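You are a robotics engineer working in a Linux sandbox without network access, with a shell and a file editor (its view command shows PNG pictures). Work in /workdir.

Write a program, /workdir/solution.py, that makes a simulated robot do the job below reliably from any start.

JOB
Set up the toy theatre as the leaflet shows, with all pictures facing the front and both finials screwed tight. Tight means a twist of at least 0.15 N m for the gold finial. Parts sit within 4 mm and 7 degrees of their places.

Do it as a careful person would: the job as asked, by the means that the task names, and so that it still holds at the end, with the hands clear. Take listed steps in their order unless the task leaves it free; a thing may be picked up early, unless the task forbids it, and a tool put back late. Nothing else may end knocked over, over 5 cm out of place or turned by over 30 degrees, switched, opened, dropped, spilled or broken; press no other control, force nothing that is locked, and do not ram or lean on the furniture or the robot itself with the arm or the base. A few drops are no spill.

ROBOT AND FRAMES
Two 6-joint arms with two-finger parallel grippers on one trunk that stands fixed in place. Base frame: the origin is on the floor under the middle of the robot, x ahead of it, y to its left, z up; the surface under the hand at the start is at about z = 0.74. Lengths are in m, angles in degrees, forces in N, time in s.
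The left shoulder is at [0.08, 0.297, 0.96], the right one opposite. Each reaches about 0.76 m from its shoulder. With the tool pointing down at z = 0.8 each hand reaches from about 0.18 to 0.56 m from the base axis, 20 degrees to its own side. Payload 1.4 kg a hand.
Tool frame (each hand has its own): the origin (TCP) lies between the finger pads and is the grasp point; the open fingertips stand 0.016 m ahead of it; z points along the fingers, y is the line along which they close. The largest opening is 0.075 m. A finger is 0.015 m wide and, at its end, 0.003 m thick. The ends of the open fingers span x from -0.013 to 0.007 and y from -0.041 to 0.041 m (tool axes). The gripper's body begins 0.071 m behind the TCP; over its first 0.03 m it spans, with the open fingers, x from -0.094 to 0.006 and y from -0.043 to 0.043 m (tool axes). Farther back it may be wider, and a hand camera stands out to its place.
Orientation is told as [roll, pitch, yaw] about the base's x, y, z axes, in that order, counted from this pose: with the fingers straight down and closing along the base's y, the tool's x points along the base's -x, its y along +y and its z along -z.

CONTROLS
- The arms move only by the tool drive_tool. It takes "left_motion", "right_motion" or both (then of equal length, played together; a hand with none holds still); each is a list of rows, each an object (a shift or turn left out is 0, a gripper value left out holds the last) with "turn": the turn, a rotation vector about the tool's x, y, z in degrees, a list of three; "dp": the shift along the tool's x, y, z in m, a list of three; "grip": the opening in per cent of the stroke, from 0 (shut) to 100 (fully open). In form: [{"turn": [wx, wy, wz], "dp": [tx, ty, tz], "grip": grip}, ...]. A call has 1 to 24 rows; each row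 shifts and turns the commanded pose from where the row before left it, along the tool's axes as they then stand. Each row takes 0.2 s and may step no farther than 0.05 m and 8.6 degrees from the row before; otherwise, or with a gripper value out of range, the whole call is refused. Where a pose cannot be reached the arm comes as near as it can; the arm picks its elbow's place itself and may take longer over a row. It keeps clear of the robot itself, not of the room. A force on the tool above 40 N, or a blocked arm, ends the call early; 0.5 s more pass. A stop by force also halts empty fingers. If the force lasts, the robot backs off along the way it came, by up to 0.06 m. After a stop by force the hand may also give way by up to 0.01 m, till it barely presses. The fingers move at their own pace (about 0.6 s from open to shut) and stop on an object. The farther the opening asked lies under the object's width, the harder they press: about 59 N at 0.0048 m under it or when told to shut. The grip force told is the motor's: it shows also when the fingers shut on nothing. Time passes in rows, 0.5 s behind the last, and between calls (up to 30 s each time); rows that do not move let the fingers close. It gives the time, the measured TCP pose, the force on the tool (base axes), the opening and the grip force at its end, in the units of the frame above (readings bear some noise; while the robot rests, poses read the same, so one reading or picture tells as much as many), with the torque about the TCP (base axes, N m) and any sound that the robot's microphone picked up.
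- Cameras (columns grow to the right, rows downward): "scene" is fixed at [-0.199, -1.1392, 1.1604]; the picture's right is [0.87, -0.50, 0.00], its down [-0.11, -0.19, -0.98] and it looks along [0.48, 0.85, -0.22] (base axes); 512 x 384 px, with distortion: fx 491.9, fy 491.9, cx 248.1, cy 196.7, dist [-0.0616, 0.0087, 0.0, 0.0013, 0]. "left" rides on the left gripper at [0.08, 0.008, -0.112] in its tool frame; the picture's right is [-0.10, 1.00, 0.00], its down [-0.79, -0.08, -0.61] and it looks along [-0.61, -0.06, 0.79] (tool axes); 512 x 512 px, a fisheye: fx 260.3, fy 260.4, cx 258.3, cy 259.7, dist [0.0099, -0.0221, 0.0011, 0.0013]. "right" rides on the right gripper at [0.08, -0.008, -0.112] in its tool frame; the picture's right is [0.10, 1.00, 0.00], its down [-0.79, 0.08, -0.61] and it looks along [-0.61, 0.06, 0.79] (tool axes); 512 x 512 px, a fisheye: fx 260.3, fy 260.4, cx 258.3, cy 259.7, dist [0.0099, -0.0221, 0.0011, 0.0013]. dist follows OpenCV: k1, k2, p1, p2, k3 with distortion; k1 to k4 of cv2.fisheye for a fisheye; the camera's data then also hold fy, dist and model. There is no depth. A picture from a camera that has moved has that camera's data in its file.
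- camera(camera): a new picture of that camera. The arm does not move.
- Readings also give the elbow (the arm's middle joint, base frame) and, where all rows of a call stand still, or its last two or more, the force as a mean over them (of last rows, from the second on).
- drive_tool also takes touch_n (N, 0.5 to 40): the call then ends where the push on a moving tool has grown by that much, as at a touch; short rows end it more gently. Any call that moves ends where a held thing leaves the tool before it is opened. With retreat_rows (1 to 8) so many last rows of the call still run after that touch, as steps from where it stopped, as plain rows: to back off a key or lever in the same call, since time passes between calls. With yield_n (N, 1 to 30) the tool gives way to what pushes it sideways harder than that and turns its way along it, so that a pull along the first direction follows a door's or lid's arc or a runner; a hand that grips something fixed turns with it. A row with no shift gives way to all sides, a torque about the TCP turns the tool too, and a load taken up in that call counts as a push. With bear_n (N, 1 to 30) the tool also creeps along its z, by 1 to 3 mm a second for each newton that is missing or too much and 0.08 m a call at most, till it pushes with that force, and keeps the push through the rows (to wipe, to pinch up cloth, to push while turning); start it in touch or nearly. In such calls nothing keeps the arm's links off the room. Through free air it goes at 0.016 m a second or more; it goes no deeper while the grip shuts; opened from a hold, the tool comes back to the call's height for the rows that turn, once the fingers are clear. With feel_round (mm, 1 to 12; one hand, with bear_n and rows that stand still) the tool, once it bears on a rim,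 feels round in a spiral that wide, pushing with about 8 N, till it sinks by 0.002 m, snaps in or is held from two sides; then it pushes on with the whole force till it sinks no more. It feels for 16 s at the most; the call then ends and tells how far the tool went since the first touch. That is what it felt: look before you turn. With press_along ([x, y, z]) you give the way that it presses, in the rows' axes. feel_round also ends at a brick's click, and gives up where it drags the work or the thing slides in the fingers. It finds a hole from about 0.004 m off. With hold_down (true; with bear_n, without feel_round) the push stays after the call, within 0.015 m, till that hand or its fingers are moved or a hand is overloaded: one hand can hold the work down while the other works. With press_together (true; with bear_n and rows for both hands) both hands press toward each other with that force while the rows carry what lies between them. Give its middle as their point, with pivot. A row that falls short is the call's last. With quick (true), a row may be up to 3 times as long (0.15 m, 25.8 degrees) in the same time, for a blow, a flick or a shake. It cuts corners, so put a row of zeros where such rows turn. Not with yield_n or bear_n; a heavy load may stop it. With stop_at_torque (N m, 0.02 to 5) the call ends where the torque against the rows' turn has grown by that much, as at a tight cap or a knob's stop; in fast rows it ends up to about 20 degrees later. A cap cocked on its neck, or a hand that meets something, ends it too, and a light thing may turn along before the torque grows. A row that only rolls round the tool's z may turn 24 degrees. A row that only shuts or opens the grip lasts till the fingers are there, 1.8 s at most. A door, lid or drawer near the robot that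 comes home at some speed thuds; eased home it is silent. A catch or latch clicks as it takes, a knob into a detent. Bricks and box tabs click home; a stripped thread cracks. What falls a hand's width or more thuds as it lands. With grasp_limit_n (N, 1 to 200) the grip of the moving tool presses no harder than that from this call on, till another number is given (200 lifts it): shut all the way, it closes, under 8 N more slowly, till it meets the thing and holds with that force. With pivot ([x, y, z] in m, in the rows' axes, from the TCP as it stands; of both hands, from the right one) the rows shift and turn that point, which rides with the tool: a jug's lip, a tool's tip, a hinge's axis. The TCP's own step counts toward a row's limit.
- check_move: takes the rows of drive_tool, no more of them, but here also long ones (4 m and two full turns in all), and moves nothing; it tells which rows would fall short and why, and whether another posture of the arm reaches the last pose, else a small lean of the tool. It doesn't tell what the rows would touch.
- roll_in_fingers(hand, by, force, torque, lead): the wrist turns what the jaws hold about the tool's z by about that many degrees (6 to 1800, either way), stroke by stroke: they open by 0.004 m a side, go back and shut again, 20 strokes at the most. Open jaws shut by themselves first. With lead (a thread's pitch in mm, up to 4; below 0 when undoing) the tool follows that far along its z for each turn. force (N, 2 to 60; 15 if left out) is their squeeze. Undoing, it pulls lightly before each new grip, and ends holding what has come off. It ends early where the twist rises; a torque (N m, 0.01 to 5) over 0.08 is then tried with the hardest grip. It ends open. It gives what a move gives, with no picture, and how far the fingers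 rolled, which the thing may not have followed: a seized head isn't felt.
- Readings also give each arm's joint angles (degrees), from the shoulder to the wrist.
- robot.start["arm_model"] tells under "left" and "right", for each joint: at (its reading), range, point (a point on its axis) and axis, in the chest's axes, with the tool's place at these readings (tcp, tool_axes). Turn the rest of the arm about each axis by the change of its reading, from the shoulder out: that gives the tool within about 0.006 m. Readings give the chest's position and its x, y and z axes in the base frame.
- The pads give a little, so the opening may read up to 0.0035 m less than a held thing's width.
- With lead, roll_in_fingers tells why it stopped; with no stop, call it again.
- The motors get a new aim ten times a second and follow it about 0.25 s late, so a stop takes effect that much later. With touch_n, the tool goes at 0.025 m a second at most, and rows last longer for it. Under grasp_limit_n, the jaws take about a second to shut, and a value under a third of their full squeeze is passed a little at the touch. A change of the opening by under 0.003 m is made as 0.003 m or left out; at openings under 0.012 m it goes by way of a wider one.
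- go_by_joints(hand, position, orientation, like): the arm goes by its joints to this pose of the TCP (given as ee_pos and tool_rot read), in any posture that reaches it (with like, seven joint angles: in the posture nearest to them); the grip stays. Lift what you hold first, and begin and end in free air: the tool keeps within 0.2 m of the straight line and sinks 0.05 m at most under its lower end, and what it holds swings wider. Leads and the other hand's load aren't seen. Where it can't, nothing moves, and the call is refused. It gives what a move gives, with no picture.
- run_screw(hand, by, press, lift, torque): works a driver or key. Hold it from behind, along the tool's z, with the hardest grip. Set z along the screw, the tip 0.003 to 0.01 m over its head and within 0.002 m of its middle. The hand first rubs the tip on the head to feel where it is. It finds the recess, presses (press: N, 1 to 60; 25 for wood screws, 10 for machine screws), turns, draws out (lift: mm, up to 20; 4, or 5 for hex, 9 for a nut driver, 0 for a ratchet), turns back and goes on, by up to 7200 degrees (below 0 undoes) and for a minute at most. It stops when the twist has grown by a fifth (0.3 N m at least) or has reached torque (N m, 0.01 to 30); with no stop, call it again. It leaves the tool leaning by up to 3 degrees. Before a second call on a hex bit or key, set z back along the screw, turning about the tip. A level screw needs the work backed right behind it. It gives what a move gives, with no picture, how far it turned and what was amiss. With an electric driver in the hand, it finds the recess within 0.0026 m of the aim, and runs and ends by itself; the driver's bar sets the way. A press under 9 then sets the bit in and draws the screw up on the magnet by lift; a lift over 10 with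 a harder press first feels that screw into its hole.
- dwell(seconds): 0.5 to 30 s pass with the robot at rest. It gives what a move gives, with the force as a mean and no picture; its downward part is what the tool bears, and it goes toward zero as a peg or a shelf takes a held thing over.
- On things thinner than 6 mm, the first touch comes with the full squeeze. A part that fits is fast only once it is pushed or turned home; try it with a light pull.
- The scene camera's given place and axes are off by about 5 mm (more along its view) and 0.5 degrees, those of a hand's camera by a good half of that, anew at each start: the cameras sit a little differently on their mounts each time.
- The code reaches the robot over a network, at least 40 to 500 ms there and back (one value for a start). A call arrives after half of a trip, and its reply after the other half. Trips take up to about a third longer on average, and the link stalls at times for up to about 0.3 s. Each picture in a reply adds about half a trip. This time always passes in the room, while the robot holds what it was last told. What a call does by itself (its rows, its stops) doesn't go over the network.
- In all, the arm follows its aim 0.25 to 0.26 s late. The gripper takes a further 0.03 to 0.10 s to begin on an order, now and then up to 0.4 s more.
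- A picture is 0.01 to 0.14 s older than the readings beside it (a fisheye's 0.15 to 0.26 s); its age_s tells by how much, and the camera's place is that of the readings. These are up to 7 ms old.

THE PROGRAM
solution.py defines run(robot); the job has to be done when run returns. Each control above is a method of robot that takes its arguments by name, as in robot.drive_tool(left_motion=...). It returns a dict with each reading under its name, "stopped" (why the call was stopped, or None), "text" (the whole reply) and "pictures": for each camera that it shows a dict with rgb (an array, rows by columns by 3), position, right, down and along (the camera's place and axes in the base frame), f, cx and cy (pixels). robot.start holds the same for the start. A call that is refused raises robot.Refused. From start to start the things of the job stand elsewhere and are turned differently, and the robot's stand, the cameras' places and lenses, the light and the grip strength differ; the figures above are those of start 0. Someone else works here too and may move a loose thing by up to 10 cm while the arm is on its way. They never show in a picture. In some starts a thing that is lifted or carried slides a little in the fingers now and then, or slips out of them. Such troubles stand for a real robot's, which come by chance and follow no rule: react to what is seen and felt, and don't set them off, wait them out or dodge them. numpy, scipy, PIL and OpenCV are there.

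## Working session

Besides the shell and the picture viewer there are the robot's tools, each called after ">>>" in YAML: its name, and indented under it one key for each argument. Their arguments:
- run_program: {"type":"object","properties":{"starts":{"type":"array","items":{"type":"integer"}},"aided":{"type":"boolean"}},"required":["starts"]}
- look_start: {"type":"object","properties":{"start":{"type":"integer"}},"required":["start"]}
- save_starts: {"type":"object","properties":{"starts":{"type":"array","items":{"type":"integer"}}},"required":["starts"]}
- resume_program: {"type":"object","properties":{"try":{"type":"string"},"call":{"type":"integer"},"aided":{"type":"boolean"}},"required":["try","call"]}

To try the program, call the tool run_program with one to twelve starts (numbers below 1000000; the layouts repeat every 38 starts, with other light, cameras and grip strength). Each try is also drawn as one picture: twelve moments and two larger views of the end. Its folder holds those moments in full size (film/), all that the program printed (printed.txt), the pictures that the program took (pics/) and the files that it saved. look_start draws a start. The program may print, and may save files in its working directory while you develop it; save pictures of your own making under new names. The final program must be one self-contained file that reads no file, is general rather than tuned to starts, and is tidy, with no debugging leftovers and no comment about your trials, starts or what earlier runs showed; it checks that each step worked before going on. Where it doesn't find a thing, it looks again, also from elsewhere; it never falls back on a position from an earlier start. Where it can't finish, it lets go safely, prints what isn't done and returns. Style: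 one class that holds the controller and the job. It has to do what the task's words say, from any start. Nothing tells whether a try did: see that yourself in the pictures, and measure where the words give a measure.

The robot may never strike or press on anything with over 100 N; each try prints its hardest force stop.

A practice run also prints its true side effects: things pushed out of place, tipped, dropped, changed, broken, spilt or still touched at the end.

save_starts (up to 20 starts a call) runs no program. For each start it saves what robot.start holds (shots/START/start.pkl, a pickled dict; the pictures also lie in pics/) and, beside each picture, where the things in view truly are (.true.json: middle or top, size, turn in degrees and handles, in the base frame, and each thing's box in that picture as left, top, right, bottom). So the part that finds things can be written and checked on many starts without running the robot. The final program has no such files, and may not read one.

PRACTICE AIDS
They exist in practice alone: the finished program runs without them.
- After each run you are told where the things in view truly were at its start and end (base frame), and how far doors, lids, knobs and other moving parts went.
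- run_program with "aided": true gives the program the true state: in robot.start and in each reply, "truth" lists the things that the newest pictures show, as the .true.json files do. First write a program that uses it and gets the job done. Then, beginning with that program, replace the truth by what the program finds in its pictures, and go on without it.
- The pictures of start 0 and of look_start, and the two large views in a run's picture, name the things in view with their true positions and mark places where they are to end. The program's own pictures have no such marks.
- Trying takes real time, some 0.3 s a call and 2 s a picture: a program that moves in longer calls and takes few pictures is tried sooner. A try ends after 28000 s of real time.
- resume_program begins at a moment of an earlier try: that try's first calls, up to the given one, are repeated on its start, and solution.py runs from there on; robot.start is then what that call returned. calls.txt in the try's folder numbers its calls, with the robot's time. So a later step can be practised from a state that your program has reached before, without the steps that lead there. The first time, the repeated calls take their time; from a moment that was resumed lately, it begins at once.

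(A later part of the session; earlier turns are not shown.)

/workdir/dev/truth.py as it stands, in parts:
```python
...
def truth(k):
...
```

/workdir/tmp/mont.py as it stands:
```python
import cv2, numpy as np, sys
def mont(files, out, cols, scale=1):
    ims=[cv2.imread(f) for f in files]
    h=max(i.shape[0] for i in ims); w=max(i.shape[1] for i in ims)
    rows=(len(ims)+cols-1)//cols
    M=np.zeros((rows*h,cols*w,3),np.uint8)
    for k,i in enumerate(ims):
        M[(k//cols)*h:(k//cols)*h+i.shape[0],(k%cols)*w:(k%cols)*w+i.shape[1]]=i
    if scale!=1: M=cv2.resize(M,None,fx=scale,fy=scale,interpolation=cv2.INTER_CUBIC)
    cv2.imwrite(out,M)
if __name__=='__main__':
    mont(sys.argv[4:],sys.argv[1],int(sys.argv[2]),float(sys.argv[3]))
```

```bash
cd /workdir && cat dev/job.py dev/harness.py build.py dev/dbg.py dev/truth.py tmp/dry.py
```

```text
from find import *


# ---------------------------------------------------------------- the controller and the job

class TheatreBuilder:
    def __init__(self, robot):
        self.robot = robot
        self.chance = np.random.default_rng(0)
        self.hands = [make_hand(name, robot.start) for name in ('left', 'right')]
        self.left, self.right = self.hands
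        self.board = frame('board', None, pose((0.6, 0, TABLE_HEIGHT + 24 * MM)), board_model())
        self.stage = frame('stage', self.board, pose(), stage_model())
        self.table = frame('table', self.board, pose(), table_model())
        self.parts = make_parts()
        self.optics = {}

    def other(self, hand):
        return self.right if hand is self.left else self.left

    def nodes(self):
        return [self.board, self.stage, self.table] + [part for part in self.parts if part.parent is not None]

    # ------------------------------------------------------------ moving

    def call(self, control, **arguments):
        reply = getattr(self.robot, control)(**arguments)
        for hand in self.hands:
            take_readings(hand, reply)
        return reply

    def drive(self, hand, reads, **options):
        """Moves the hand on through these poses as it reads them; says why it stopped short, if it did."""
        steps = twist_to(np.concatenate([hand.read[None], reads[:-1]]), reads)
        rows = [{'dp': step[:3].tolist(), 'turn': (step[3:] / DEG).tolist()} for step in steps]
        for start in range(0, len(rows), 24):
            reply = self.call('drive_tool', **{hand.name + '_motion': rows[start:start + 24]}, **options)
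            if reply['stopped']:
                return reply['stopped']

    def move(self, hand, goal, step=0.012, **options):
        """Moves the tool along a straight line to a true pose."""
        twist = twist_to(hand.read, to_links(hand, joints_for(hand, goal)[0]).tool)
        count = int(max(length(twist[:3]) / step, length(twist[3:]) / (step * 4))) + 1
        return self.drive(hand, nudge(hand.read, np.arange(1, count + 1)[:, None] / count * twist), **options)

    def set_opening(self, hand, opening):
        self.call('drive_tool', **{hand.name + '_motion': [{'grip': float(np.clip(opening / 0.075, 0, 1) * 100)}]})

    def room(self, without=()):
        """What the arms have to keep clear of."""
        skins = [apply(world(node), node.model.skin) for node in self.nodes()
                 if node is not self.table and not any(node is each for each in (*without, *(h.held for h in self.hands)))]
        skin = np.concatenate(skins)
        return Thing(board=self.board.pose, things=cKDTree(skin[skin[:, 2] > TABLE_HEIGHT + 5 * MM], balanced_tree=False))

    def balls(self, hand):
        """Balls that fill the gripper and what it holds."""
        return gripper_balls(hand.opening, apply(inverse(hand.tool.pose) @ world(hand.held), hand.held.model.skin)
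                             if hand.held else ())

    def body(self, hand):
        return arm_balls(hand, hand.joints[None], hand.tool.pose[None], self.balls(hand))

    def route(self, hand, goal):
        """Joint angles along a free way to the true pose; None if there is none."""
        room, gripper, other = self.room(), self.balls(hand), self.body(self.other(hand))
        ends = np.array([hand.joints, joints_for(hand, goal)[0]])
        tips = true_tool(hand, ends)[:, :3, 3]

        def gaps(joints):
            balls = arm_balls(hand, joints, true_tool(hand, joints), gripper)
            return np.minimum(gaps_in(room, *balls), gaps_between(*balls, other) - 0.012)

        end_gaps = gaps(ends)

        def free(joints):
            near = end_gaps + 0.3 * cdist(true_tool(hand, joints)[:, :3, 3], tips) - 1.5 * MM
            return gaps(joints) > np.minimum(0.02, near.min(1))

        def between(first, second):
            return np.linspace(first, second, int(length((second - first) * JOINT_LEVERS) / 0.01) + 3)

        stops = ends
        blocked = set()
        for wander in (0, 0.05, 0.08, 0.12, 0.16):
            if wander:
                tools = true_tool(hand, ends[0] + np.clip(self.chance.uniform(-0.3, 1.3, (150, 1)), 0, 1) * (ends[1] - ends[0]))
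                tools = nudge(tools, np.c_[np.zeros((150, 3)), self.chance.normal(0, 3 * wander, (150, 3))])
                tools[:, :3, 3] += self.chance.normal((-0.3, 0, 1), 0.7, (150, 3)) * wander
                joints, spare = joints_for(hand, tools)
                joints = joints[spare > 3 * DEG][:50]
                stops = np.r_[stops, joints[free(joints)]] if len(joints) else stops
            costs = cdist(stops * JOINT_LEVERS, stops * JOINT_LEVERS) + 0.03
            for first, second in blocked:
                costs[first, second] = costs[second, first] = 0
            for _ in range(60):
                way, before = [1], dijkstra(costs, indices=0, return_predecessors=True)[1]
                while way[0] > 0:
                    way.insert(0, before[way[0]])
                if way[0] < 0:
                    break
                legs = [(first, second, between(stops[first], stops[second])) for first, second in zip(way, way[1:])]
                closed = next(((first, second) for first, second, joints in legs
                               if not (free(joints[1::4]).all() and free(joints).all())), None)
                if closed is None:
                    return np.concatenate([joints for _, _, joints in legs])
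                blocked.add(closed)
                costs[closed] = costs[closed[::-1]] = 0

    def travel(self, hand, goal):
        """Takes the tool round all known things to a true pose; says whether it got there."""
        way = self.route(hand, goal)
        if way is None:
            return False
        steps = twist_to(*(to_links(hand, joints).tool for joints in (way[:-1], way[1:])))
        rows = np.r_[0, np.cumsum(np.max([length(steps[:, :3]) / 0.04, length(steps[:, 3:]) / (7.5 * DEG),
                                          np.abs(np.diff(way, axis=0)).max(1) / (9 * DEG)], 0) + 1e-9)]
        count = int(rows[-1]) + 3
        pace = np.minimum(1, 0.38 * np.minimum(np.arange(count) + 1, count - np.arange(count)))
        joints = np.array([np.interp(np.cumsum(pace) / pace.sum() * rows[-1], rows, angles) for angles in way.T]).T
        return not self.drive(hand, to_links(hand, joints).tool)

    # ------------------------------------------------------------ looking

    def view_of(self, hand, picture):
        blinds = [node for each in self.hands for node in (each.tool, *each.fingers)]
        self.optics[hand.name] = view = make_view(picture, hand.eye, blinds)
        view.hand = hand
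        return view

    def snap(self, hand):
        return self.view_of(hand, self.robot.camera(camera=hand.name)['pictures'][hand.name])

    def align(self, views, loose=(), stage_doubt=(0.5, 0.2)):
        """Fits the hands that took the views, the stage and the loose nodes (node, uncertainty) to the pictures.

        The result tells whether the pictures bore the fit out; if not, nothing is changed."""
        shift, turn = stage_doubt
        free = [(view.hand.tool, tool_doubt(view.hand)) for view in views]
        free += [(self.stage, spread(shift, turn)[:, [0, 1, 5]]), *loose]
        before = [node.pose for node, _ in free]
        wanted = [self.board, self.stage] + [node for node, _ in loose if node is not self.board]
        result = fit(views, self.nodes(), wanted, free)
        result.good = all(count > 80 and share > 0.45 for count, share in result.by_view)
        if not result.good:
            for (node, _), place in zip(free, before):
                node.pose = place
            return result
        for k, view in enumerate(views):
            own = slice(6 * k, 6 * k + 6)
            learn_errors(view.hand, free[k][1], result.values[own], result.covariance[own, own])
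        return result

    def keep(self, view):
        """The view as it stays when the hands move on."""
        return Thing(**{**vars(view), 'eye': frozen(view.eye), 'blinds': [frozen(node) for node in view.blinds]})

    def aim(self, hand, points, distance, elevation, apart=(), avoid=()):
        """Takes the hand to where its camera sees the points from about this distance and elevation.

        It prefers directions that differ from those of the cameras 'apart', and leaves room for the arms 'avoid'."""
        target = points.mean(0)
        azimuths, slopes, offs, rolls, ranges = (each.ravel() for each in np.meshgrid(
            np.arange(-120, 121, 15) * DEG, np.arange(25, 86, 12) * DEG, np.array([12, 24, 36]) * DEG,
            np.array([-30, 0, 30]) * DEG, distance * np.array([1, 1.25, 1.6])))
        sights = spin(azimuths[:, None] * Z) @ spin(slopes[:, None] * Y)
        cameras = pose(target - ranges[:, None] * sights[:, :, 0], sights @ spin(rolls[:, None] * X)
                       @ spin(-offs[:, None] * Y) @ np.c_[Y, Z, X])
        tools = cameras @ inverse(hand.eye.pose)
        joints, spare = joints_for(hand, tools)
        costs = (((slopes - elevation) / (25 * DEG)) ** 2 + ((offs - 22 * DEG) / (22 * DEG)) ** 2 + 0.4 * np.abs(rolls)
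                 + 4 * np.log(ranges / distance) + 1.5 * length((joints - hand.joints) * JOINT_LEVERS))
        for place in apart:
            costs += 2.5 * np.exp(-(length(sights[:, :, 0] - unit(target - place)) / 0.6) ** 2)
        order = np.argsort(costs)
        order = order[spare[order] > 5 * DEG]
        room, gripper, resting_at, offers = self.room(), self.balls(hand), hand.tool.pose, []
        lens = self.optics[hand.name]
        for some in np.split(order, range(30, len(order), 30)):
            if len(some) == 0 or len(offers) > 2 and costs[some[0]] > sorted(offers)[0][0]:
                break
            balls = arm_balls(hand, joints[some], tools[some], gripper)
            gaps = np.min([gaps_in(room, *balls)] + [gaps_between(*balls, arm) - 0.025
                                                      for arm in (self.body(self.other(hand)), *avoid)], 0)
            for k in some[gaps > 0.024]:
                hand.tool.pose = tools[k]
                pixels = project(lens, points)
                depths = look_along(lens, pixels, self.nodes())[2]
                seen = in_picture(lens, pixels, 15) & (depths > length(points - cameras[k, :3, 3]) - 0.025)
                offers.append((costs[k] + 6 * (1 - seen.mean()), k))
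        hand.tool.pose = resting_at
        return any(self.travel(hand, tools[k]) for _, k in sorted(offers)[:3])

    def look(self, hands, loose=(), stage_doubt=(0.5, 0.2)):
        """Takes pictures and fits the scene to them; a fit that fails is tried again with more doubt about the arms."""
        for _ in range(3):
            views = [self.snap(hand) for hand in hands]
            result = self.align(views, loose, stage_doubt)
            if result.good:
                break
            for hand in hands:
                hand.doubts = hand.doubts + np.diag(ERROR_SIZES ** 2) / 4
            stage_doubt = (stage_doubt[0] + 3, stage_doubt[1] + 1)
        result.views = [self.keep(view) for view in views]
        return result

    # ------------------------------------------------------------ finding things

    def lock_on_board(self, views):
        """Finds the board with the stage in the views; says whether it did."""
        floor = frame('floor', None, pose(TABLE_HEIGHT * Z), shape(box((150, 900), (-700, 700), (5, 6), 'table', exact=False)))
        patch = shape(box((-84, 84), (-114, 114), (0, 18), 'red', 'wood'), box((-120, 120), (-150, 150), (0, 0.1), 'board'))
        guesses = [(score, place, view) for view in views
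                   for score, place in suggest(view, [floor], patch, [Z], np.arange(-30, 31, 6) * DEG, 2)]
        before = self.board.pose
        for _, place, view in sorted(guesses, key=lambda each: -each[0]):
            self.board.pose = place @ pose(18 * MM * Z)
            for doubt in (2, 0.5):
                free = [(view.hand.tool, doubt * tool_doubt(view.hand)), (self.board, doubt * spread(10, 2.5)[:, [0, 1, 5]])]
                result = fit([view], self.nodes(), [self.board, self.stage], free)
            for hand in self.hands:
                hand.tool.pose = true_tool(hand, hand.joints)
            if result.share['stage'] > 0.55 and result.share['board'] > 0.45 and any(
                    self.align(some, [(self.board, spread(15, 2)[:, [0, 1, 5]])]).good for some in (views, [view])):
                return True
        self.board.pose = before
        return False

    def find_board(self):
        views = [self.view_of(hand, self.robot.start['pictures'][hand.name]) for hand in self.hands]
        for view in views:
            fit([view], view.hand.fingers, view.hand.fingers, [(view.eye, spread(3, 0.3))])
        if self.lock_on_board(views):
            return True
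        for hand in self.hands:
            self.set_opening(hand, 0)
        for x, y in ((0.33, 0.2), (0.38, 0.14), (0.27, 0.3)):
            for hand in self.hands:
                self.travel(hand, pose((x, y * hand.side, TABLE_HEIGHT + 0.24), spin(-15 * DEG * Y) @ TOOL_DOWN))
            if self.lock_on_board([self.snap(hand) for hand in self.hands]):
                return True
        return False

    def survey(self):
        views = []
        for hand in self.hands:
            self.set_opening(hand, 0)
        for hand, xs, ys in ((self.right, (-190, 0), (-420, -180)), (self.right, (0, 190), (-420, -180)),
                             (self.left, (-200, 150), (-150, 100))):
            points = apply(self.board.pose, np.mgrid[xs[0]:xs[1]:5j, ys[0]:ys[1]:5j, -15:0:1j].reshape(3, -1).T * MM)
            if self.aim(hand, points, 0.29, 70 * DEG, [view.eye.pose[:3, 3] for view in views]):
                views += self.look([hand]).views
        return views

    def build(self):
        if not self.find_board():
            return
        for part in self.parts:
            if part.kind == 'cutout':
                part.parent, part.pose = self.board, part.homes[0]
        self.views = self.survey()


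def run(robot):
    TheatreBuilder(robot).build()
# development only: logs, overlays and checkpoints round the builder
import pickle as _pk, time as _time, os as _os, traceback as _tb
np.set_printoptions(precision=1, suppress=True, linewidth=200)
_K = np.r_[[1e3] * 3, [1 / DEG] * 3]
_log = None
def say(*a):
    global _log
    _log = _log or open('log.txt', 'w'); print(*a, file=_log, flush=True)
def _overlay(view, nodes, wanted):
    im = cv2.resize(np.clip(255 * (view.rgb.clip(0) / 255) ** 0.85, 0, 255).astype(np.uint8), None, fx=2, fy=2, interpolation=cv2.INTER_CUBIC)
    m = outlines(view, nodes, wanted)
    if len(m.owner):
        st, me = find_steps(m, 3); f = ((abs(st) < 1.2) & (me > 0.15)).any(1)
        for p, g in zip(m.pixels, f):
            c = ((p + 0.5) * 2 - 0.5) * 16; cv2.circle(im, (int(c[0]), int(c[1])), 12, (0, 255, 0) if g else (255, 0, 255), -1, cv2.LINE_AA, 4)
    return im[..., ::-1]
class Spy:
    def __init__(s, robot): s.r = robot; s.start = robot.start; s.Refused = getattr(robot, 'Refused', Exception); s.n = 0; s.t = 0; s.calls = []
    def __getattr__(s, name):
        def f(**kw):
            r = getattr(s.r, name)(**kw); s.n += 1; s.t = r.get('time', s.t)
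            s.calls.append((s.n, name, kw, {k: v for k, v in r.items() if k not in ('pictures', 'text')}))
            extra = [l for l in r['text'].split('\n') if l and not l.startswith(('left_', 'right_', 'chest', 'time', 'left joints', 'right joints'))] if name != 'camera' else []
            if r['stopped'] or extra: say(f'   #{s.n} {name} !', r['stopped'], extra)
            return r
        return f
class Dev(TheatreBuilder):
    depth = 0; QUIET = ('other', 'nodes', 'call', 'room', 'balls', 'body', 'view_of', 'snap', 'keep', 'drive', 'route', 'align', 'look')
    def __init__(s, robot):
        super().__init__(Spy(robot)); s.lessons = []; _os.makedirs('ov', exist_ok=True)
    def align(s, views, loose=(), *a, **kw):
        before = [v.hand.tool.pose for v in views] + [s.stage.pose] + [n.pose for n, _ in loose]; t = _time.time()
        r = super().align(views, loose, *a, **kw)
        after = [v.hand.tool.pose for v in views] + [s.stage.pose] + [n.pose for n, _ in loose]
        say('  ' * s.depth + f'#{s.robot.n} align', 'ok' if r.good else 'BAD', f'{_time.time()-t:.1f}s', [(c, round(float(x), 2)) for c, x in r.by_view], {k: (r.count[k], round(x, 2)) for k, x in r.share.items() if k != 'board'},
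            *[f'{n}{twist_to(x, y) * _K}' for n, x, y in zip([v.hand.name[0] for v in views] + ['st'] + ['pt'] * 9, before, after) if n != 'st' or np.abs(twist_to(x, y) * _K).max() > 0.25])
        for k, v in enumerate(views):
            n = s.robot.n - len(views) + 1 + k
            cv2.imwrite(f'ov/{n:03d}_{v.hand.name}.jpg', _overlay(v, s.nodes(), [x for x in s.nodes() if x is not s.table]))
            root = np.eye(6)
            s.lessons.append(dict(n=n, hand=v.hand.name, good=r.good, joints=v.hand.joints, read=v.hand.read, tool=v.hand.tool.pose, before=before[k], eye=v.hand.eye.pose, opening=v.hand.opening, held=v.hand.held and v.hand.held.name,
                                  poses={x.name: world(x) for x in s.nodes() + v.blinds}, by_view=r.by_view[k]))
        return r
    def checkpoint(s, tag):
        _pk.dump({k: v for k, v in vars(s).items() if k not in ('robot', 'lessons')}, open(f'state_{s.robot.n:03d}.pkl', 'wb')); say(f'== checkpoint {s.robot.n} {tag} t={s.robot.t}')
def _short(x):
    if isinstance(x, Thing): return getattr(x, 'name', 'thing')
    if isinstance(x, np.ndarray): return str(x[:3, 3] * 1e3) if x.shape == (4, 4) else str(x) if x.size < 7 else 'array'
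    if isinstance(x, (list, tuple)): return '[' + ','.join(_short(y) for y in x[:4]) + ']'
    return f'{x:.4g}' if isinstance(x, float) else str(x)
def _wrap(name):
    def f(s, *a, **kw):
        t = _time.time(); big = name not in ('move', 'set_opening', 'travel')
        if big: say('  ' * s.depth + f'#{s.robot.n} > {name}', *map(_short, a))
        s.depth += 1
        try: r = getattr(TheatreBuilder, name)(s, *a, **kw)
        finally: s.depth -= 1
        more = ''
        if not big: h = a[0]; more = f'F{h.force} w{h.opening*1e3:.1f}' + (f' err{np.r_[(h.tool.pose[:3,3]-a[1][:3,3])*1e3, spin_of(h.tool.pose[:3,:3]@a[1][:3,:3].T)/DEG]}' if name != 'set_opening' else '')
        say('  ' * s.depth + f'#{s.robot.n} < {name}', *(() if big else map(_short, a)), '->', _short(r), f'{_time.time()-t:.1f}s', more); return r
    return f
for _n, _f in list(vars(TheatreBuilder).items()):
    if callable(_f) and not _n.startswith('_') and _n not in Dev.QUIET: setattr(Dev, _n, _wrap(_n))
def run(robot):
    d = Dev(robot); t = _time.time()
    try: dev_main(d)
    except Exception: say(_tb.format_exc()); print(_tb.format_exc()[-600:])
    finally:
        _pk.dump((d.lessons, d.robot.calls), open('record.pkl', 'wb')); d.checkpoint('end'); print(f'real {_time.time()-t:.0f}s')
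def restore(d, path):
    vars(d).update(_pk.load(open(path, 'rb'))); d.depth = 0; d.robot.n = int(path[-7:-4])
import sys,re
def body(n): return re.sub(r'^from (see|kit|arm|find|plan|job) import \*\n+','',open(f'/workdir/dev/{n}.py').read(),flags=re.M).strip('\n')
import os
src='\n\n\n'.join(body(n) for n in('see','kit','arm','find','plan','job') if os.path.exists(f'/workdir/dev/{n}.py'))+'\n'
if len(sys.argv)>1:
    main=open(sys.argv[1]).read() if os.path.isfile(sys.argv[1]) else 'def dev_main(d): d.build()\n'
    src+='\n\n'+open('/workdir/dev/harness.py').read()+main
open('/workdir/solution.py','w').write(src); compile(src,'solution.py','exec')
import pickle, numpy as np, cv2
from see import *
from vis import save, grid
np.set_printoptions(precision=2,suppress=True,linewidth=170)
K=np.r_[[1e3]*3,[1/DEG]*3]
def cam_pose(p):
    U,_,V=np.linalg.svd(np.array([p['right'],p['down'],p['along']]).T); return pose(p['position'],U@V)
def overlay(view,nodes,wanted=None,sc=2,crop=None,raw=None):
    im=cv2.resize(np.clip(view.rgb if raw is None else raw,0,255).astype(np.uint8),None,fx=sc,fy=sc,interpolation=cv2.INTER_CUBIC)
    m=outlines(view,nodes,wanted or [n for n in nodes if len(n.model.points)])
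    if len(m.owner):
        st,me=find_steps(m,3); f=((abs(st)<1.2)&(me>0.15)).any(1)
        for p,g in zip(m.pixels,f):
            c=((p+0.5)*sc-0.5)*16; cv2.circle(im,(int(c[0]),int(c[1])),12,(0,255,0) if g else (255,0,255),-1,cv2.LINE_AA,4)
    if crop: im=im[int(crop[1]*sc):int(crop[3]*sc),int(crop[0]*sc):int(crop[2]*sc)]
    return im
def rect(view,o,ex,ey,nx,ny,raw=None):
    u,v=np.meshgrid(np.arange(nx),np.arange(ny))
    return sample(view.rgb if raw is None else raw.astype(np.float32),project(view,np.array(o)+u[...,None]*np.array(ex)+v[...,None]*np.array(ey)))
def tile(ims,cols):
    h=max(i.shape[0] for i in ims); w=max(i.shape[1] for i in ims); M=np.zeros((h*((len(ims)+cols-1)//cols),w*cols,3),np.uint8)
    for k,i in enumerate(ims): M[k//cols*h:k//cols*h+i.shape[0],k%cols*w:k%cols*w+i.shape[1]]=np.clip(i,0,255)
    return M
import json,glob,numpy as np
def truth(k):
    T={};F=[]
    for f in glob.glob(f'/workdir/shots/{k%38}/pics/*.true.json'):
        for t in json.load(open(f))['things']:
            T.setdefault(t['name'],t)
            if t['name']=='gold finial' and t['centre'] not in F: F.append(t['centre'])
    b=T['tower cutout']['centre']; T['S']=np.array([round(b[0]+.03,2),round(b[1]+.285,2),0.764]); T['F']=F
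    return T
# a kinematic stand-in for the robot, to catch plain bugs: pictures are the start's
import sys,pickle,os,numpy as np
sys.path.insert(0,'/workdir'); os.makedirs('/tmp/dry',exist_ok=True); os.chdir('/tmp/dry')
import solution as S
class Fake:
    Refused=Exception
    def __init__(s,k): s.start=pickle.load(open(f'/workdir/shots/{k}/start.pkl','rb')); s.st={k:v for k,v in s.start.items() if k!='pictures'}; s.st['text']=''
    def camera(s,camera): return dict(pictures={camera:s.start['pictures'][camera]},text='',stopped=None)
    def drive_tool(s,**kw):
        for h in('left','right'):
            T=S.pose(s.st[h+'_ee_pos'],S.Rotation.from_euler('xyz',s.st[h+'_tool_rot'],degrees=True).as_matrix()@S.TOOL_DOWN)
            for r in kw.get(h+'_motion',[]):
                assert S.length(np.array(r.get('dp',[0,0,0])))<=0.05 and S.length(np.array(r.get('turn',[0,0,0])))<=8.6,r
                T=S.nudge(T,np.r_[r.get('dp',[0,0,0]),np.array(r.get('turn',[0,0,0]))*S.DEG])
                if 'grip' in r: s.st[h+'_width']=r['grip']*.00075
            s.st[h+'_ee_pos']=T[:3,3]; s.st[h+'_tool_rot']=S.Rotation.from_matrix(T[:3,:3]@S.TOOL_DOWN).as_euler('xyz',degrees=True)
        return dict(s.st)
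if __name__=='__main__': S.run(Fake(int(sys.argv[1]))); print(open('log.txt').read())
```

View /workdir/start0/pics/000_scene.png

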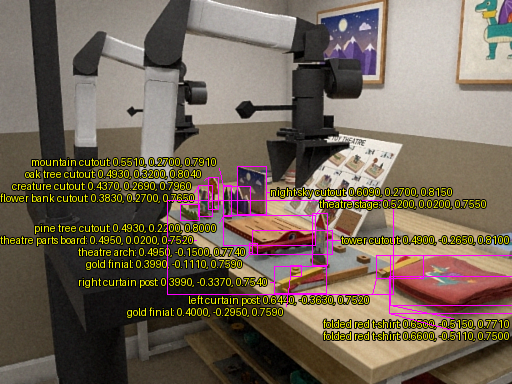

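```bash
cd /workdir && for k in 4 5 33 36; do echo "--- $k"; cat runs/012_start$k/log.txt | cut -c1-220; done; ls runs/012_start33 runs/012_start33/film runs/012_start33/ov
```

```text
--- 4
#0 > build
  #0 > find_board
    #0 > lock_on_board [thing,thing]
      #0 align ok 0.4s [(1481, 0.54), (1192, 0.72)] {'stage': (585, 0.96)} l[11.   4.2 -0.8  0.1  1.2  2.3] r[-5.  -2.5 -0.3  1.6 -1.   0.5] pt[11.6 -7.6  0.   0.   0.   0.5]
    #0 < lock_on_board -> True 1.4s 
  #0 < find_board -> True 1.4s 
  #0 > survey
    #1 < set_opening left 0 -> None 2.0s F[0.3 0.  0.4] w0.0
    #2 < set_opening right 0 -> None 1.2s F[-0.3  0.9  1.2] w0.0
    #2 > aim right array 0.29 1.222 []
      #3 < travel right [ 448.8 -372.4  914.9] -> True 2.8s F[-5.1  0.9 -2.2] w0.0 err[-2.   2.5  3.5  0.3  0.1 -0. ]
    #3 < aim -> True 2.9s 
    #4 align ok 0.2s [(1160, 0.87)] {'stage': (466, 0.95)} r[-14.5   9.9  -0.1  -1.1   0.8  -0.1]
    #4 > aim right array 0.29 1.222 [[ 0.4 -0.4  1. ]]
      #5 < travel right [ 597.3 -338.9  909.1] -> True 4.2s F[-5.7 -0.3 -1.2] w0.0 err[ 1.4 -3.8 -0.8 -0.3 -0.   0.1]
    #5 < aim -> True 4.3s 
    #6 align ok 0.1s [(459, 0.8)] {'stage': (10, 1.0)} r[ 0.9  1.6 -2.2 -0.7  1.3  0.4]
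    #6 > aim left array 0.29 1.222 [[ 0.4 -0.4  1. ],[ 0.6 -0.2  1. ]]
      #7 < travel left [455.2 -31.4 900.8] -> True 5.9s F[-0.8  0.8  0.1] w0.0 err[ 1.1 -0.3  3.4 -0.6 -0.   0.5]
    #7 < aim -> True 6.0s 
    #8 align ok 0.2s [(1032, 0.91)] {'stage': (681, 1.0)} l[12.4 14.9  3.  -0.1  1.2  0.3]
  #8 < survey -> [thing,thing,thing] 21.2s 
#8 < build -> None 22.6s 
== checkpoint 8 end t=19.4
--- 5
#0 > build
  #0 > find_board
    #0 > lock_on_board [thing,thing]
      #0 align ok 0.4s [(681, 0.66), (983, 0.66)] {'stage': (545, 0.87)} l[28.5  2.8  0.4  0.1 -2.7 -1. ] r[-7.  -0.2  0.3 -0.6 -1.5 -0.1] pt[ 27.2 -16.5   0.    0.    0.   -4.9]
    #0 < lock_on_board -> True 1.4s 
  #0 < find_board -> True 1.7s 
  #0 > survey
    #1 < set_opening left 0 -> None 1.6s F[-0.3  0.2  0.6] w0.0
    #2 < set_opening right 0 -> None 1.2s F[0.1 0.4 0.5] w0.0
    #2 > aim right array 0.29 1.222 []
      #3 < travel right [ 403.  -393.   914.4] -> True 1.6s F[-2.6  1.2 -1. ] w0.0 err[-3.4 -0.4  0.  -0.1  0.7 -0.4]
    #3 < aim -> True 1.7s 
    #4 align ok 0.2s [(1166, 0.82)] {'stage': (407, 0.98)} r[ 2.1  3.3 -2.1  0.1  0.3  0.2]
    #4 > aim right array 0.29 1.222 [[ 0.3 -0.4  1. ]]
      #5 < travel right [ 581.2 -336.4  910.3] -> True 4.4s F[-7.  -0.9 -2.1] w0.0 err[ 2.9  0.1  2.4  0.2 -0.7  0.5]
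    #5 < aim -> True 4.4s 
    #6 align ok 0.1s [(544, 0.81)] {'stage': (92, 1.0)} r[ 5.9 -1.1 -2.7 -0.3  1.6  0. ]
    #6 > aim left array 0.29 1.222 [[ 0.3 -0.4  1. ],[ 0.6 -0.2  1. ]]
      #7 < travel left [444.2 -32.4 900.5] -> True 3.6s F[ 2.7 -1.9 -0.1] w0.0 err[-1.3  2.5  1.9  0.2  0.2  0.6]
    #7 < aim -> True 3.7s 
    #8 align ok 0.2s [(1062, 0.92)] {'stage': (678, 1.0)} l[-1.7  3.2  0.9 -0.9  1.2  0.2]
  #8 < survey -> [thing,thing,thing] 17.4s 
#8 < build -> None 19.1s 
== checkpoint 8 end t=15.6
--- 33
#0 > build
  #0 > find_board
    #0 > lock_on_board [thing,thing]
      #0 align ok 0.4s [(1749, 0.67), (1020, 0.74)] {'stage': (808, 0.97)} l[-3.1 -1.1 -0.6 -0.8 -2.8  0.9] r[ 2.8  1.5  0.5 -0.4  0.  -2.1] st[0.3 0.2 0.  0.  0.  0. ] pt[7.8 1.6 0.  0.  0.  0. ]
    #0 < lock_on_board -> True 1.9s 
  #0 < find_board -> True 2.2s 
  #0 > survey
    #1 < set_opening left 0 -> None 7.7s F[ 0.9 -0.1  1.1] w0.0
    #2 < set_opening right 0 -> None 3.6s F[-0.3 -0.4  0. ] w0.0
    #2 > aim right array 0.29 1.222 []
      #3 < travel right [ 324.6 -282.   918.1] -> True 5.8s F[-1.9  0.2  0.6] w0.0 err[ 1.7 -0.5  2.7  0.1 -0.3 -0.1]
    #3 < aim -> True 5.9s 
    #4 align ok 0.2s [(998, 0.87)] {'stage': (448, 0.95)} r[-1.1 -3.7 -1.1  0.5  0.3  0. ]
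    #4 > aim right array 0.29 1.222 [[ 0.2 -0.3  1. ]]
      #5 < travel right [ 512.1 -284.9  918.1] -> True 8.3s F[-6.   0.9 -0.9] w0.0 err[-1.2  1.8 -2.1  0.2 -0.   0.3]
    #5 < aim -> True 8.4s 
    #6 align ok 0.1s [(606, 0.75)] {'stage': (102, 0.99)} r[-0.8  0.1  0.4  0.4 -0.5 -0.2] st[-0.  -0.4  0.   0.   0.  -0. ]
    #6 > aim left array 0.29 1.222 [[ 0.2 -0.3  1. ],[ 0.5 -0.2  1. ]]
      #7 < travel left [386.   23.7 916. ] -> True 3.5s F[-3.3  2.2 -0.4] w0.0 err[ 0.8  0.4  2.8 -0.3  0.3  0.3]
    #7 < aim -> True 3.5s 
    #8 align ok 0.2s [(1013, 0.93)] {'stage': (657, 1.0)} l[-2.4 -2.1 -0.  -1.   1.3  0.1]
  #8 < survey -> [thing,thing,thing] 34.1s 
#8 < build -> None 36.3s 
== checkpoint 8 end t=14.9
--- 36
#0 > build
  #0 > find_board
    #0 > lock_on_board [thing,thing]
      #0 align ok 0.5s [(1116, 0.56), (795, 0.62)] {'stage': (430, 0.87)} l[ 9.5  0.7 -0.2  0.4  2.3 -2.5] r[ 0.6  1.6 -0.7  0.6 -0.4  1.2] pt[ 7.  -7.7  0.   0.   0.  -0.8]
    #0 < lock_on_board -> True 1.4s 
  #0 < find_board -> True 1.5s 
  #0 > survey
    #1 < set_opening left 0 -> None 1.8s F[-1.1  0.7  0.2] w0.0
    #2 < set_opening right 0 -> None 0.9s F[0.3 0.3 0.3] w0.0
    #2 > aim right array 0.29 1.222 []
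      #3 < travel right [ 435.4 -288.8  918.8] -> True 1.5s F[-1.3  0.  -0.7] w0.0 err[-2.  -1.3  0.8 -0.5  0.4 -0.2]
    #3 < aim -> True 1.7s 
    #4 align ok 0.1s [(1075, 0.81)] {'stage': (413, 0.94)} r[ 3.2  0.9 -1.2 -0.   0.2  0.2]
    #4 > aim right array 0.29 1.222 [[ 0.3 -0.3  1. ]]
      #5 < travel right [ 601.2 -219.2  902.3] -> True 3.2s F[-1.3 -0.5  0.2] w0.0 err[ 0.8  0.2  3.5  0.6 -0.4  0.3]
    #5 < aim -> True 3.2s 
    #6 align ok 0.1s [(437, 0.76)] {'stage': (0, 0.0)} r[ 1.9 -0.1 -1.2 -0.7 -0.3  0.2]
    #6 > aim left array 0.29 1.222 [[ 0.3 -0.3  1. ],[ 0.6 -0.1  1. ]]
      #7 < travel left [503.9  34.1 912.9] -> True 3.8s F[-0.7 -0.1  1. ] w0.0 err[-1.2  0.5  1.  -0.1  0.1  0.6]
    #7 < aim -> True 3.9s 
    #8 align ok 0.1s [(971, 0.91)] {'stage': (643, 1.0)} l[ 9.3 -2.4  2.9  1.8 -0.3 -0.3]
  #8 < survey -> [thing,thing,thing] 16.0s 
#8 < build -> None 17.5s 
== checkpoint 8 end t=14.6
runs/012_start33:
calls.txt
film
film.png
log.txt
ov
pics
printed.txt
record.pkl
solution.py
state_008.pkl

runs/012_start33/film:
00_0s.png
01_0s.png
02_6s.png
03_6s.png
04_6s.png
05_6s.png
06_15s.png
07_15s.png
08_15s.png
09_15s.png
10_15s.png
11_15s.png

runs/012_start33/ov:
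-01_left.jpg
000_right.jpg
004_right.jpg
006_right.jpg
008_left.jpg
```

```bash
cd /workdir && grep -h align runs/012_start*/log.txt | cut -c1-200; python - <<'E'
import sys; sys.path.insert(0,'dev')
from truth import truth
t=truth(33)
for k,v in t.items():
    if k not in('S','F'): print(k,{a:b for a,b in v.items() if a not in('name','box')})
E
```

```text
      #0 align ok 0.3s [(687, 0.66), (845, 0.69)] {'stage': (552, 0.87)} l[18.1 -4.1  4.5  0.3  1.8 -1.2] r[ 2.9  1.   1.1 -0.6 -3.5  0.5] pt[21.6 -0.4  0.   0.   0.  -1.4]
    #4 align ok 0.2s [(1174, 0.8)] {'stage': (405, 0.94)} r[ 1.7  4.5 -3.1  0.1  0.1  0.1]
    #6 align ok 0.1s [(447, 0.58)] {'stage': (0, 0.0)} r[ 4.2  1.7 -2.5 -1.4  2.5  0.2]
    #8 align ok 0.2s [(959, 0.93)] {'stage': (626, 1.0)} l[ 7.8 -2.6 -6.1  0.2  1.4 -0.6]
      #0 align ok 0.6s [(1612, 0.62), (1495, 0.71)] {'stage': (829, 0.98)} l[ 0.7  0.8 -0.8 -1.3 -3.3 -0.1] r[-1.1 -0.  -0.4  1.3 -1.4  0.1] pt[ 6.4 -2.   0.   0.   0.  -0.3]
    #4 align ok 0.2s [(1185, 0.83)] {'stage': (436, 0.95)} r[ 0.5  1.6 -0.6 -0.7  0.9  0.1]
    #6 align ok 0.1s [(441, 0.73)] {'stage': (0, 0.0)} r[-0.5  0.1 -0.8 -0.4  0.7 -0. ]
    #8 align ok 0.1s [(1000, 0.94)] {'stage': (649, 1.0)} l[-4.4 -1.6 -0.8 -1.2  2.5 -0.1]
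      #0 align ok 0.6s [(831, 0.57), (1633, 0.74)] {'stage': (761, 0.86)} l[ 2.3 10.2  1.7 -0.3 -2.2  0.6] r[-9.7 -7.3 -2.5  2.5  6.1  0.5] pt[-17.  -11.2   0.    0.    0.   -0. ]
    #4 align ok 0.1s [(1089, 0.84)] {'stage': (479, 0.92)} r[ 3.3 21.   4.6 -4.5  0.9  0.2] st[-0.3  0.2  0.   0.   0.  -0. ]
    #6 align ok 0.1s [(583, 0.7)] {'stage': (48, 0.75)} r[ 1.5  9.4  1.5 -2.6 -2.2  0.3]
    #8 align ok 0.3s [(1026, 0.93)] {'stage': (676, 0.99)} l[ 1.5  7.4 -1.8 -0.9  1.4  0.4]
      #0 align ok 0.4s [(1549, 0.64), (1145, 0.76)] {'stage': (729, 0.98)} l[-6.7 -2.4 -0.7 -1.6  0.5  0.2] r[ 8.  -0.5 -0.4  0.4  0.   0.9] pt[1.1 9.8 0.  0.  0.  1.1]
    #4 align ok 0.1s [(1163, 0.83)] {'stage': (439, 0.95)} r[15.2 -4.7 -1.1 -1.1 -0.4  0.2]
    #6 align ok 0.1s [(451, 0.68)] {'stage': (0, 0.0)} r[-2.1 -0.9 -1.7  0.   0.7 -0.5]
    #8 align ok 0.2s [(1033, 0.85)] {'stage': (673, 0.94)} l[  0.5 -11.8  -1.7   2.5   0.6  -0.7]
      #0 align ok 0.5s [(1749, 0.65), (1380, 0.69)] {'stage': (821, 0.98)} l[ 2.6  2.3 -0.8 -0.6 -2.   0.5] r[-3.2 -7.9  1.7  3.4  1.7  1.9] pt[1.1 4.8 0.  0.  0.  0.4]
    #4 align ok 0.2s [(1223, 0.83)] {'stage': (461, 0.97)} r[-1.8 11.8 -1.  -2.7  1.1  0.2]
    #6 align ok 0.1s [(443, 0.79)] {'stage': (0, 0.0)} r[-0.9  1.9  0.7  0.4 -0.1 -0. ]
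    #8 align ok 0.2s [(1018, 0.93)] {'stage': (642, 1.0)} l[-0.7  1.9 -0.5 -1.   1.4  0.1]
      #0 align ok 0.5s [(1733, 0.64), (1567, 0.73)] {'stage': (930, 0.98)} l[ 1.   3.4 -1.2 -1.2  2.3 -0.5] r[ -2.1 -12.1  -0.9   3.9   1.2   0.8] pt[-5.7 10.8  0.   0.   0.  -0.2]
    #4 align ok 0.1s [(1231, 0.82)] {'stage': (466, 0.98)} r[ 2.5 10.7 -0.1 -3.1  1.5  0.1]
    #6 align ok 0.1s [(613, 0.75)] {'stage': (105, 1.0)} r[-0.9  0.1 -0.2  0.2  0.3  0.2] st[ 0.  -0.4  0.   0.   0.   0. ]
    #8 align ok 0.3s [(964, 0.92)] {'stage': (649, 1.0)} l[ 4.6  0.8  2.5  1.6  0.7 -0.3]
      #0 align ok 0.4s [(1749, 0.67), (1020, 0.74)] {'stage': (808, 0.97)} l[-3.1 -1.1 -0.6 -0.8 -2.8  0.9] r[ 2.8  1.5  0.5 -0.4  0.  -2.1] st[0.3 0.2 0.  0.  0.  0. ] pt[7.8 1.6 0.  0.  0.  0. ]
    #4 align ok 0.2s [(998, 0.87)] {'stage': (448, 0.95)} r[-1.1 -3.7 -1.1  0.5  0.3  0. ]
    #6 align ok 0.1s [(606, 0.75)] {'stage': (102, 0.99)} r[-0.8  0.1  0.4  0.4 -0.5 -0.2] st[-0.  -0.4  0.   0.   0.  -0. ]
    #8 align ok 0.2s [(1013, 0.93)] {'stage': (657, 1.0)} l[-2.4 -2.1 -0.  -1.   1.3  0.1]
      #0 align ok 0.5s [(1116, 0.56), (795, 0.62)] {'stage': (430, 0.87)} l[ 9.5  0.7 -0.2  0.4  2.3 -2.5] r[ 0.6  1.6 -0.7  0.6 -0.4  1.2] pt[ 7.  -7.7  0.   0.   0.  -0.8]
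    #4 align ok 0.1s [(1075, 0.81)] {'stage': (413, 0.94)} r[ 3.2  0.9 -1.2 -0.   0.2  0.2]
    #6 align ok 0.1s [(437, 0.76)] {'stage': (0, 0.0)} r[ 1.9 -0.1 -1.2 -0.7 -0.3  0.2]
    #8 align ok 0.1s [(971, 0.91)] {'stage': (643, 1.0)} l[ 9.3 -2.4  2.9  1.8 -0.3 -0.3]
      #0 align ok 0.4s [(1669, 0.64), (1023, 0.69)] {'stage': (738, 0.86)} l[-1.6  0.5 -0.3 -0.6 -1.3  0.4] r[-1.3  0.9  0.5 -2.2 -2.3 -0.6] pt[2.3 1.4 0.  0.  0.  0. ]
    #4 align ok 0.1s [(1005, 0.84)] {'stage': (453, 0.85)} r[ 0.7 -1.8 -1.9 -0.3  0.7  0.2]
    #6 align ok 0.1s [(479, 0.8)] {'stage': (26, 1.0)} r[ 0.3 -0.9 -0.8  1.2  1.8 -0.1]
    #8 align ok 0.4s [(1025, 0.88)] {'stage': (684, 0.95)} l[ 0.2 -0.   0.1 -0.6  1.2  0.2]
      #0 align ok 0.4s [(1481, 0.54), (1192, 0.72)] {'stage': (585, 0.96)} l[11.   4.2 -0.8  0.1  1.2  2.3] r[-5.  -2.5 -0.3  1.6 -1.   0.5] pt[11.6 -7.6  0.   0.   0.   0.5]
    #4 align ok 0.2s [(1160, 0.87)] {'stage': (466, 0.95)} r[-14.5   9.9  -0.1  -1.1   0.8  -0.1]
    #6 align ok 0.1s [(459, 0.8)] {'stage': (10, 1.0)} r[ 0.9  1.6 -2.2 -0.7  1.3  0.4]
    #8 align ok 0.2s [(1032, 0.91)] {'stage': (681, 1.0)} l[12.4 14.9  3.  -0.1  1.2  0.3]
      #0 align ok 0.4s [(681, 0.66), (983, 0.66)] {'stage': (545, 0.87)} l[28.5  2.8  0.4  0.1 -2.7 -1. ] r[-7.  -0.2  0.3 -0.6 -1.5 -0.1] pt[ 27.2 -16.5   0.    0.    0.   -4.9]
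    #4 align ok 0.2s [(1166, 0.82)] {'stage': (407, 0.98)} r[ 2.1  3.3 -2.1  0.1  0.3  0.2]
    #6 align ok 0.1s [(544, 0.81)] {'stage': (92, 1.0)} r[ 5.9 -1.1 -2.7 -0.3  1.6  0. ]
    #8 align ok 0.2s [(1062, 0.92)] {'stage': (678, 1.0)} l[-1.7  3.2  0.9 -0.9  1.2  0.2]
      #0 align ok 0.8s [(1693, 0.59), (1838, 0.73)] {'stage': (1046, 0.92)} l[ 0.2  1.2 -0.5 -0.1 -3.2  1.2] r[-1.3 -3.3  0.8  1.7  0.8 -0. ] pt[3.8 0.4 0.  0.  0.  0.1]
    #4 align ok 0.2s [(1190, 0.85)] {'stage': (462, 0.94)} r[ 3.4  4.7 -0.7 -1.6  0.3 -0.1]
    #6 align ok 0.1s [(614, 0.79)] {'stage': (107, 0.99)} r[-1.2 -0.1 -1.3 -0.1  0.8 -0.1] st[ 0.  -0.6  0.   0.   0.  -0. ]
    #8 align ok 0.1s [(1016, 0.9)] {'stage': (684, 1.0)} l[-4.4 -1.3  2.2 -0.9  1.1 -0.1] st[0.3 0.1 0.  0.  0.  0.1]
flower bank cutout {'centre': [0.283, 0.27, 0.765], 'size': [0.14, 0.004, 0.037], 'yaw': -90.0, 'tilt': 0, 'foot_top_z': [0.746, 0.783]}
creature cutout {'centre': [0.337, 0.269, 0.796], 'size': [0.093, 0.004, 0.099], 'yaw': -90.0, 'tilt': 0, 'foot_top_z': [0.746, 0.846]}
oak tree cutout {'centre': [0.393, 0.32, 0.804], 'size': [0.069, 0.004, 0.115], 'yaw': -90.0, 'tilt': 0, 'foot_top_z': [0.746, 0.861]}
pine tree cutout {'centre': [0.393, 0.22, 0.8], 'size': [0.045, 0.004, 0.107], 'yaw': -90.0, 'tilt': 0, 'foot_top_z': [0.746, 0.853]}
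tower cutout {'centre': [0.39, -0.265, 0.81], 'size': [0.054, 0.004, 0.127], 'yaw': -90.0, 'tilt': 0, 'foot_top_z': [0.746, 0.873]}
mountain cutout {'centre': [0.451, 0.27, 0.791], 'size': [0.18, 0.004, 0.09], 'yaw': -90.0, 'tilt': 0, 'foot_top_z': [0.746, 0.836]}
night sky cutout {'centre': [0.509, 0.27, 0.815], 'size': [0.184, 0.004, 0.138], 'yaw': -90.0, 'tilt': 0, 'foot_top_z': [0.746, 0.884]}
left curtain post {'centre': [0.566, -0.287, 0.753], 'size': [0.042, 0.016, 0.165], 'yaw': -114.0, 'tilt': 87, 'foot_top_z': [0.739, 0.766]}
right curtain post {'centre': [0.509, -0.238, 0.77], 'size': [0.042, 0.016, 0.165], 'yaw': -100.0, 'tilt': 80, 'foot_top_z': [0.735, 0.805]}
theatre arch {'centre': [0.395, -0.15, 0.774], 'size': [0.228, 0.024, 0.049], 'yaw': -180.0, 'tilt': 0, 'foot_top_z': [0.75, 0.799]}
gold finial {'centre': [0.3, -0.215, 0.759], 'size': [0.024, 0.024, 0.026], 'yaw': -90.0, 'tilt': 0, 'foot_top_z': [0.746, 0.772]}
folded red t-shirt {'centre': [0.55, -0.515, 0.771], 'size': [0.189, 0.229, 0.021], 'yaw': -89.0, 'tilt': 0, 'foot_top_z': [0.761, 0.782]}
theatre parts board {'centre': [0.395, 0.02, 0.752], 'size': [0.76, 0.3, 0.024], 'yaw': -90.0, 'tilt': 0, 'foot_top_z': [0.74, 0.764]}
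theatre stage {'centre': [0.42, 0.02, 0.755], 'size': [0.228, 0.168, 0.018], 'yaw': -90.0, 'tilt': 0, 'foot_top_z': [0.746, 0.764]}
```

View /workdir/runs/012_start33/film.png

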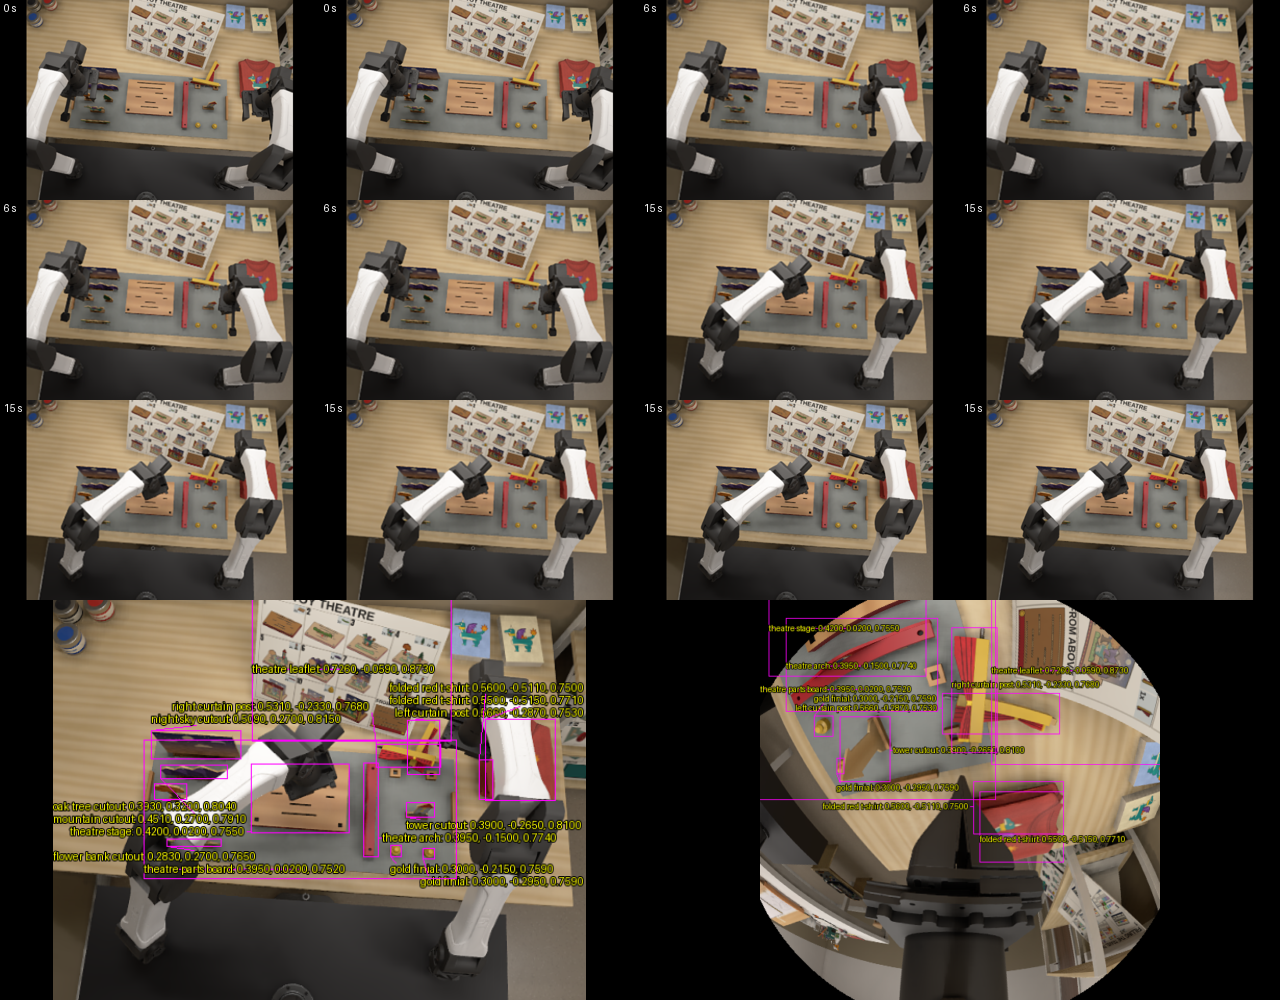

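```bash
cd /workdir && python tmp/mont.py tmp/a.png 2 0.75 runs/012_start33/ov/000_right.jpg runs/012_start33/ov/004_right.jpg runs/012_start33/ov/006_right.jpg runs/012_start33/ov/008_left.jpg
```

```text
(no output)
```

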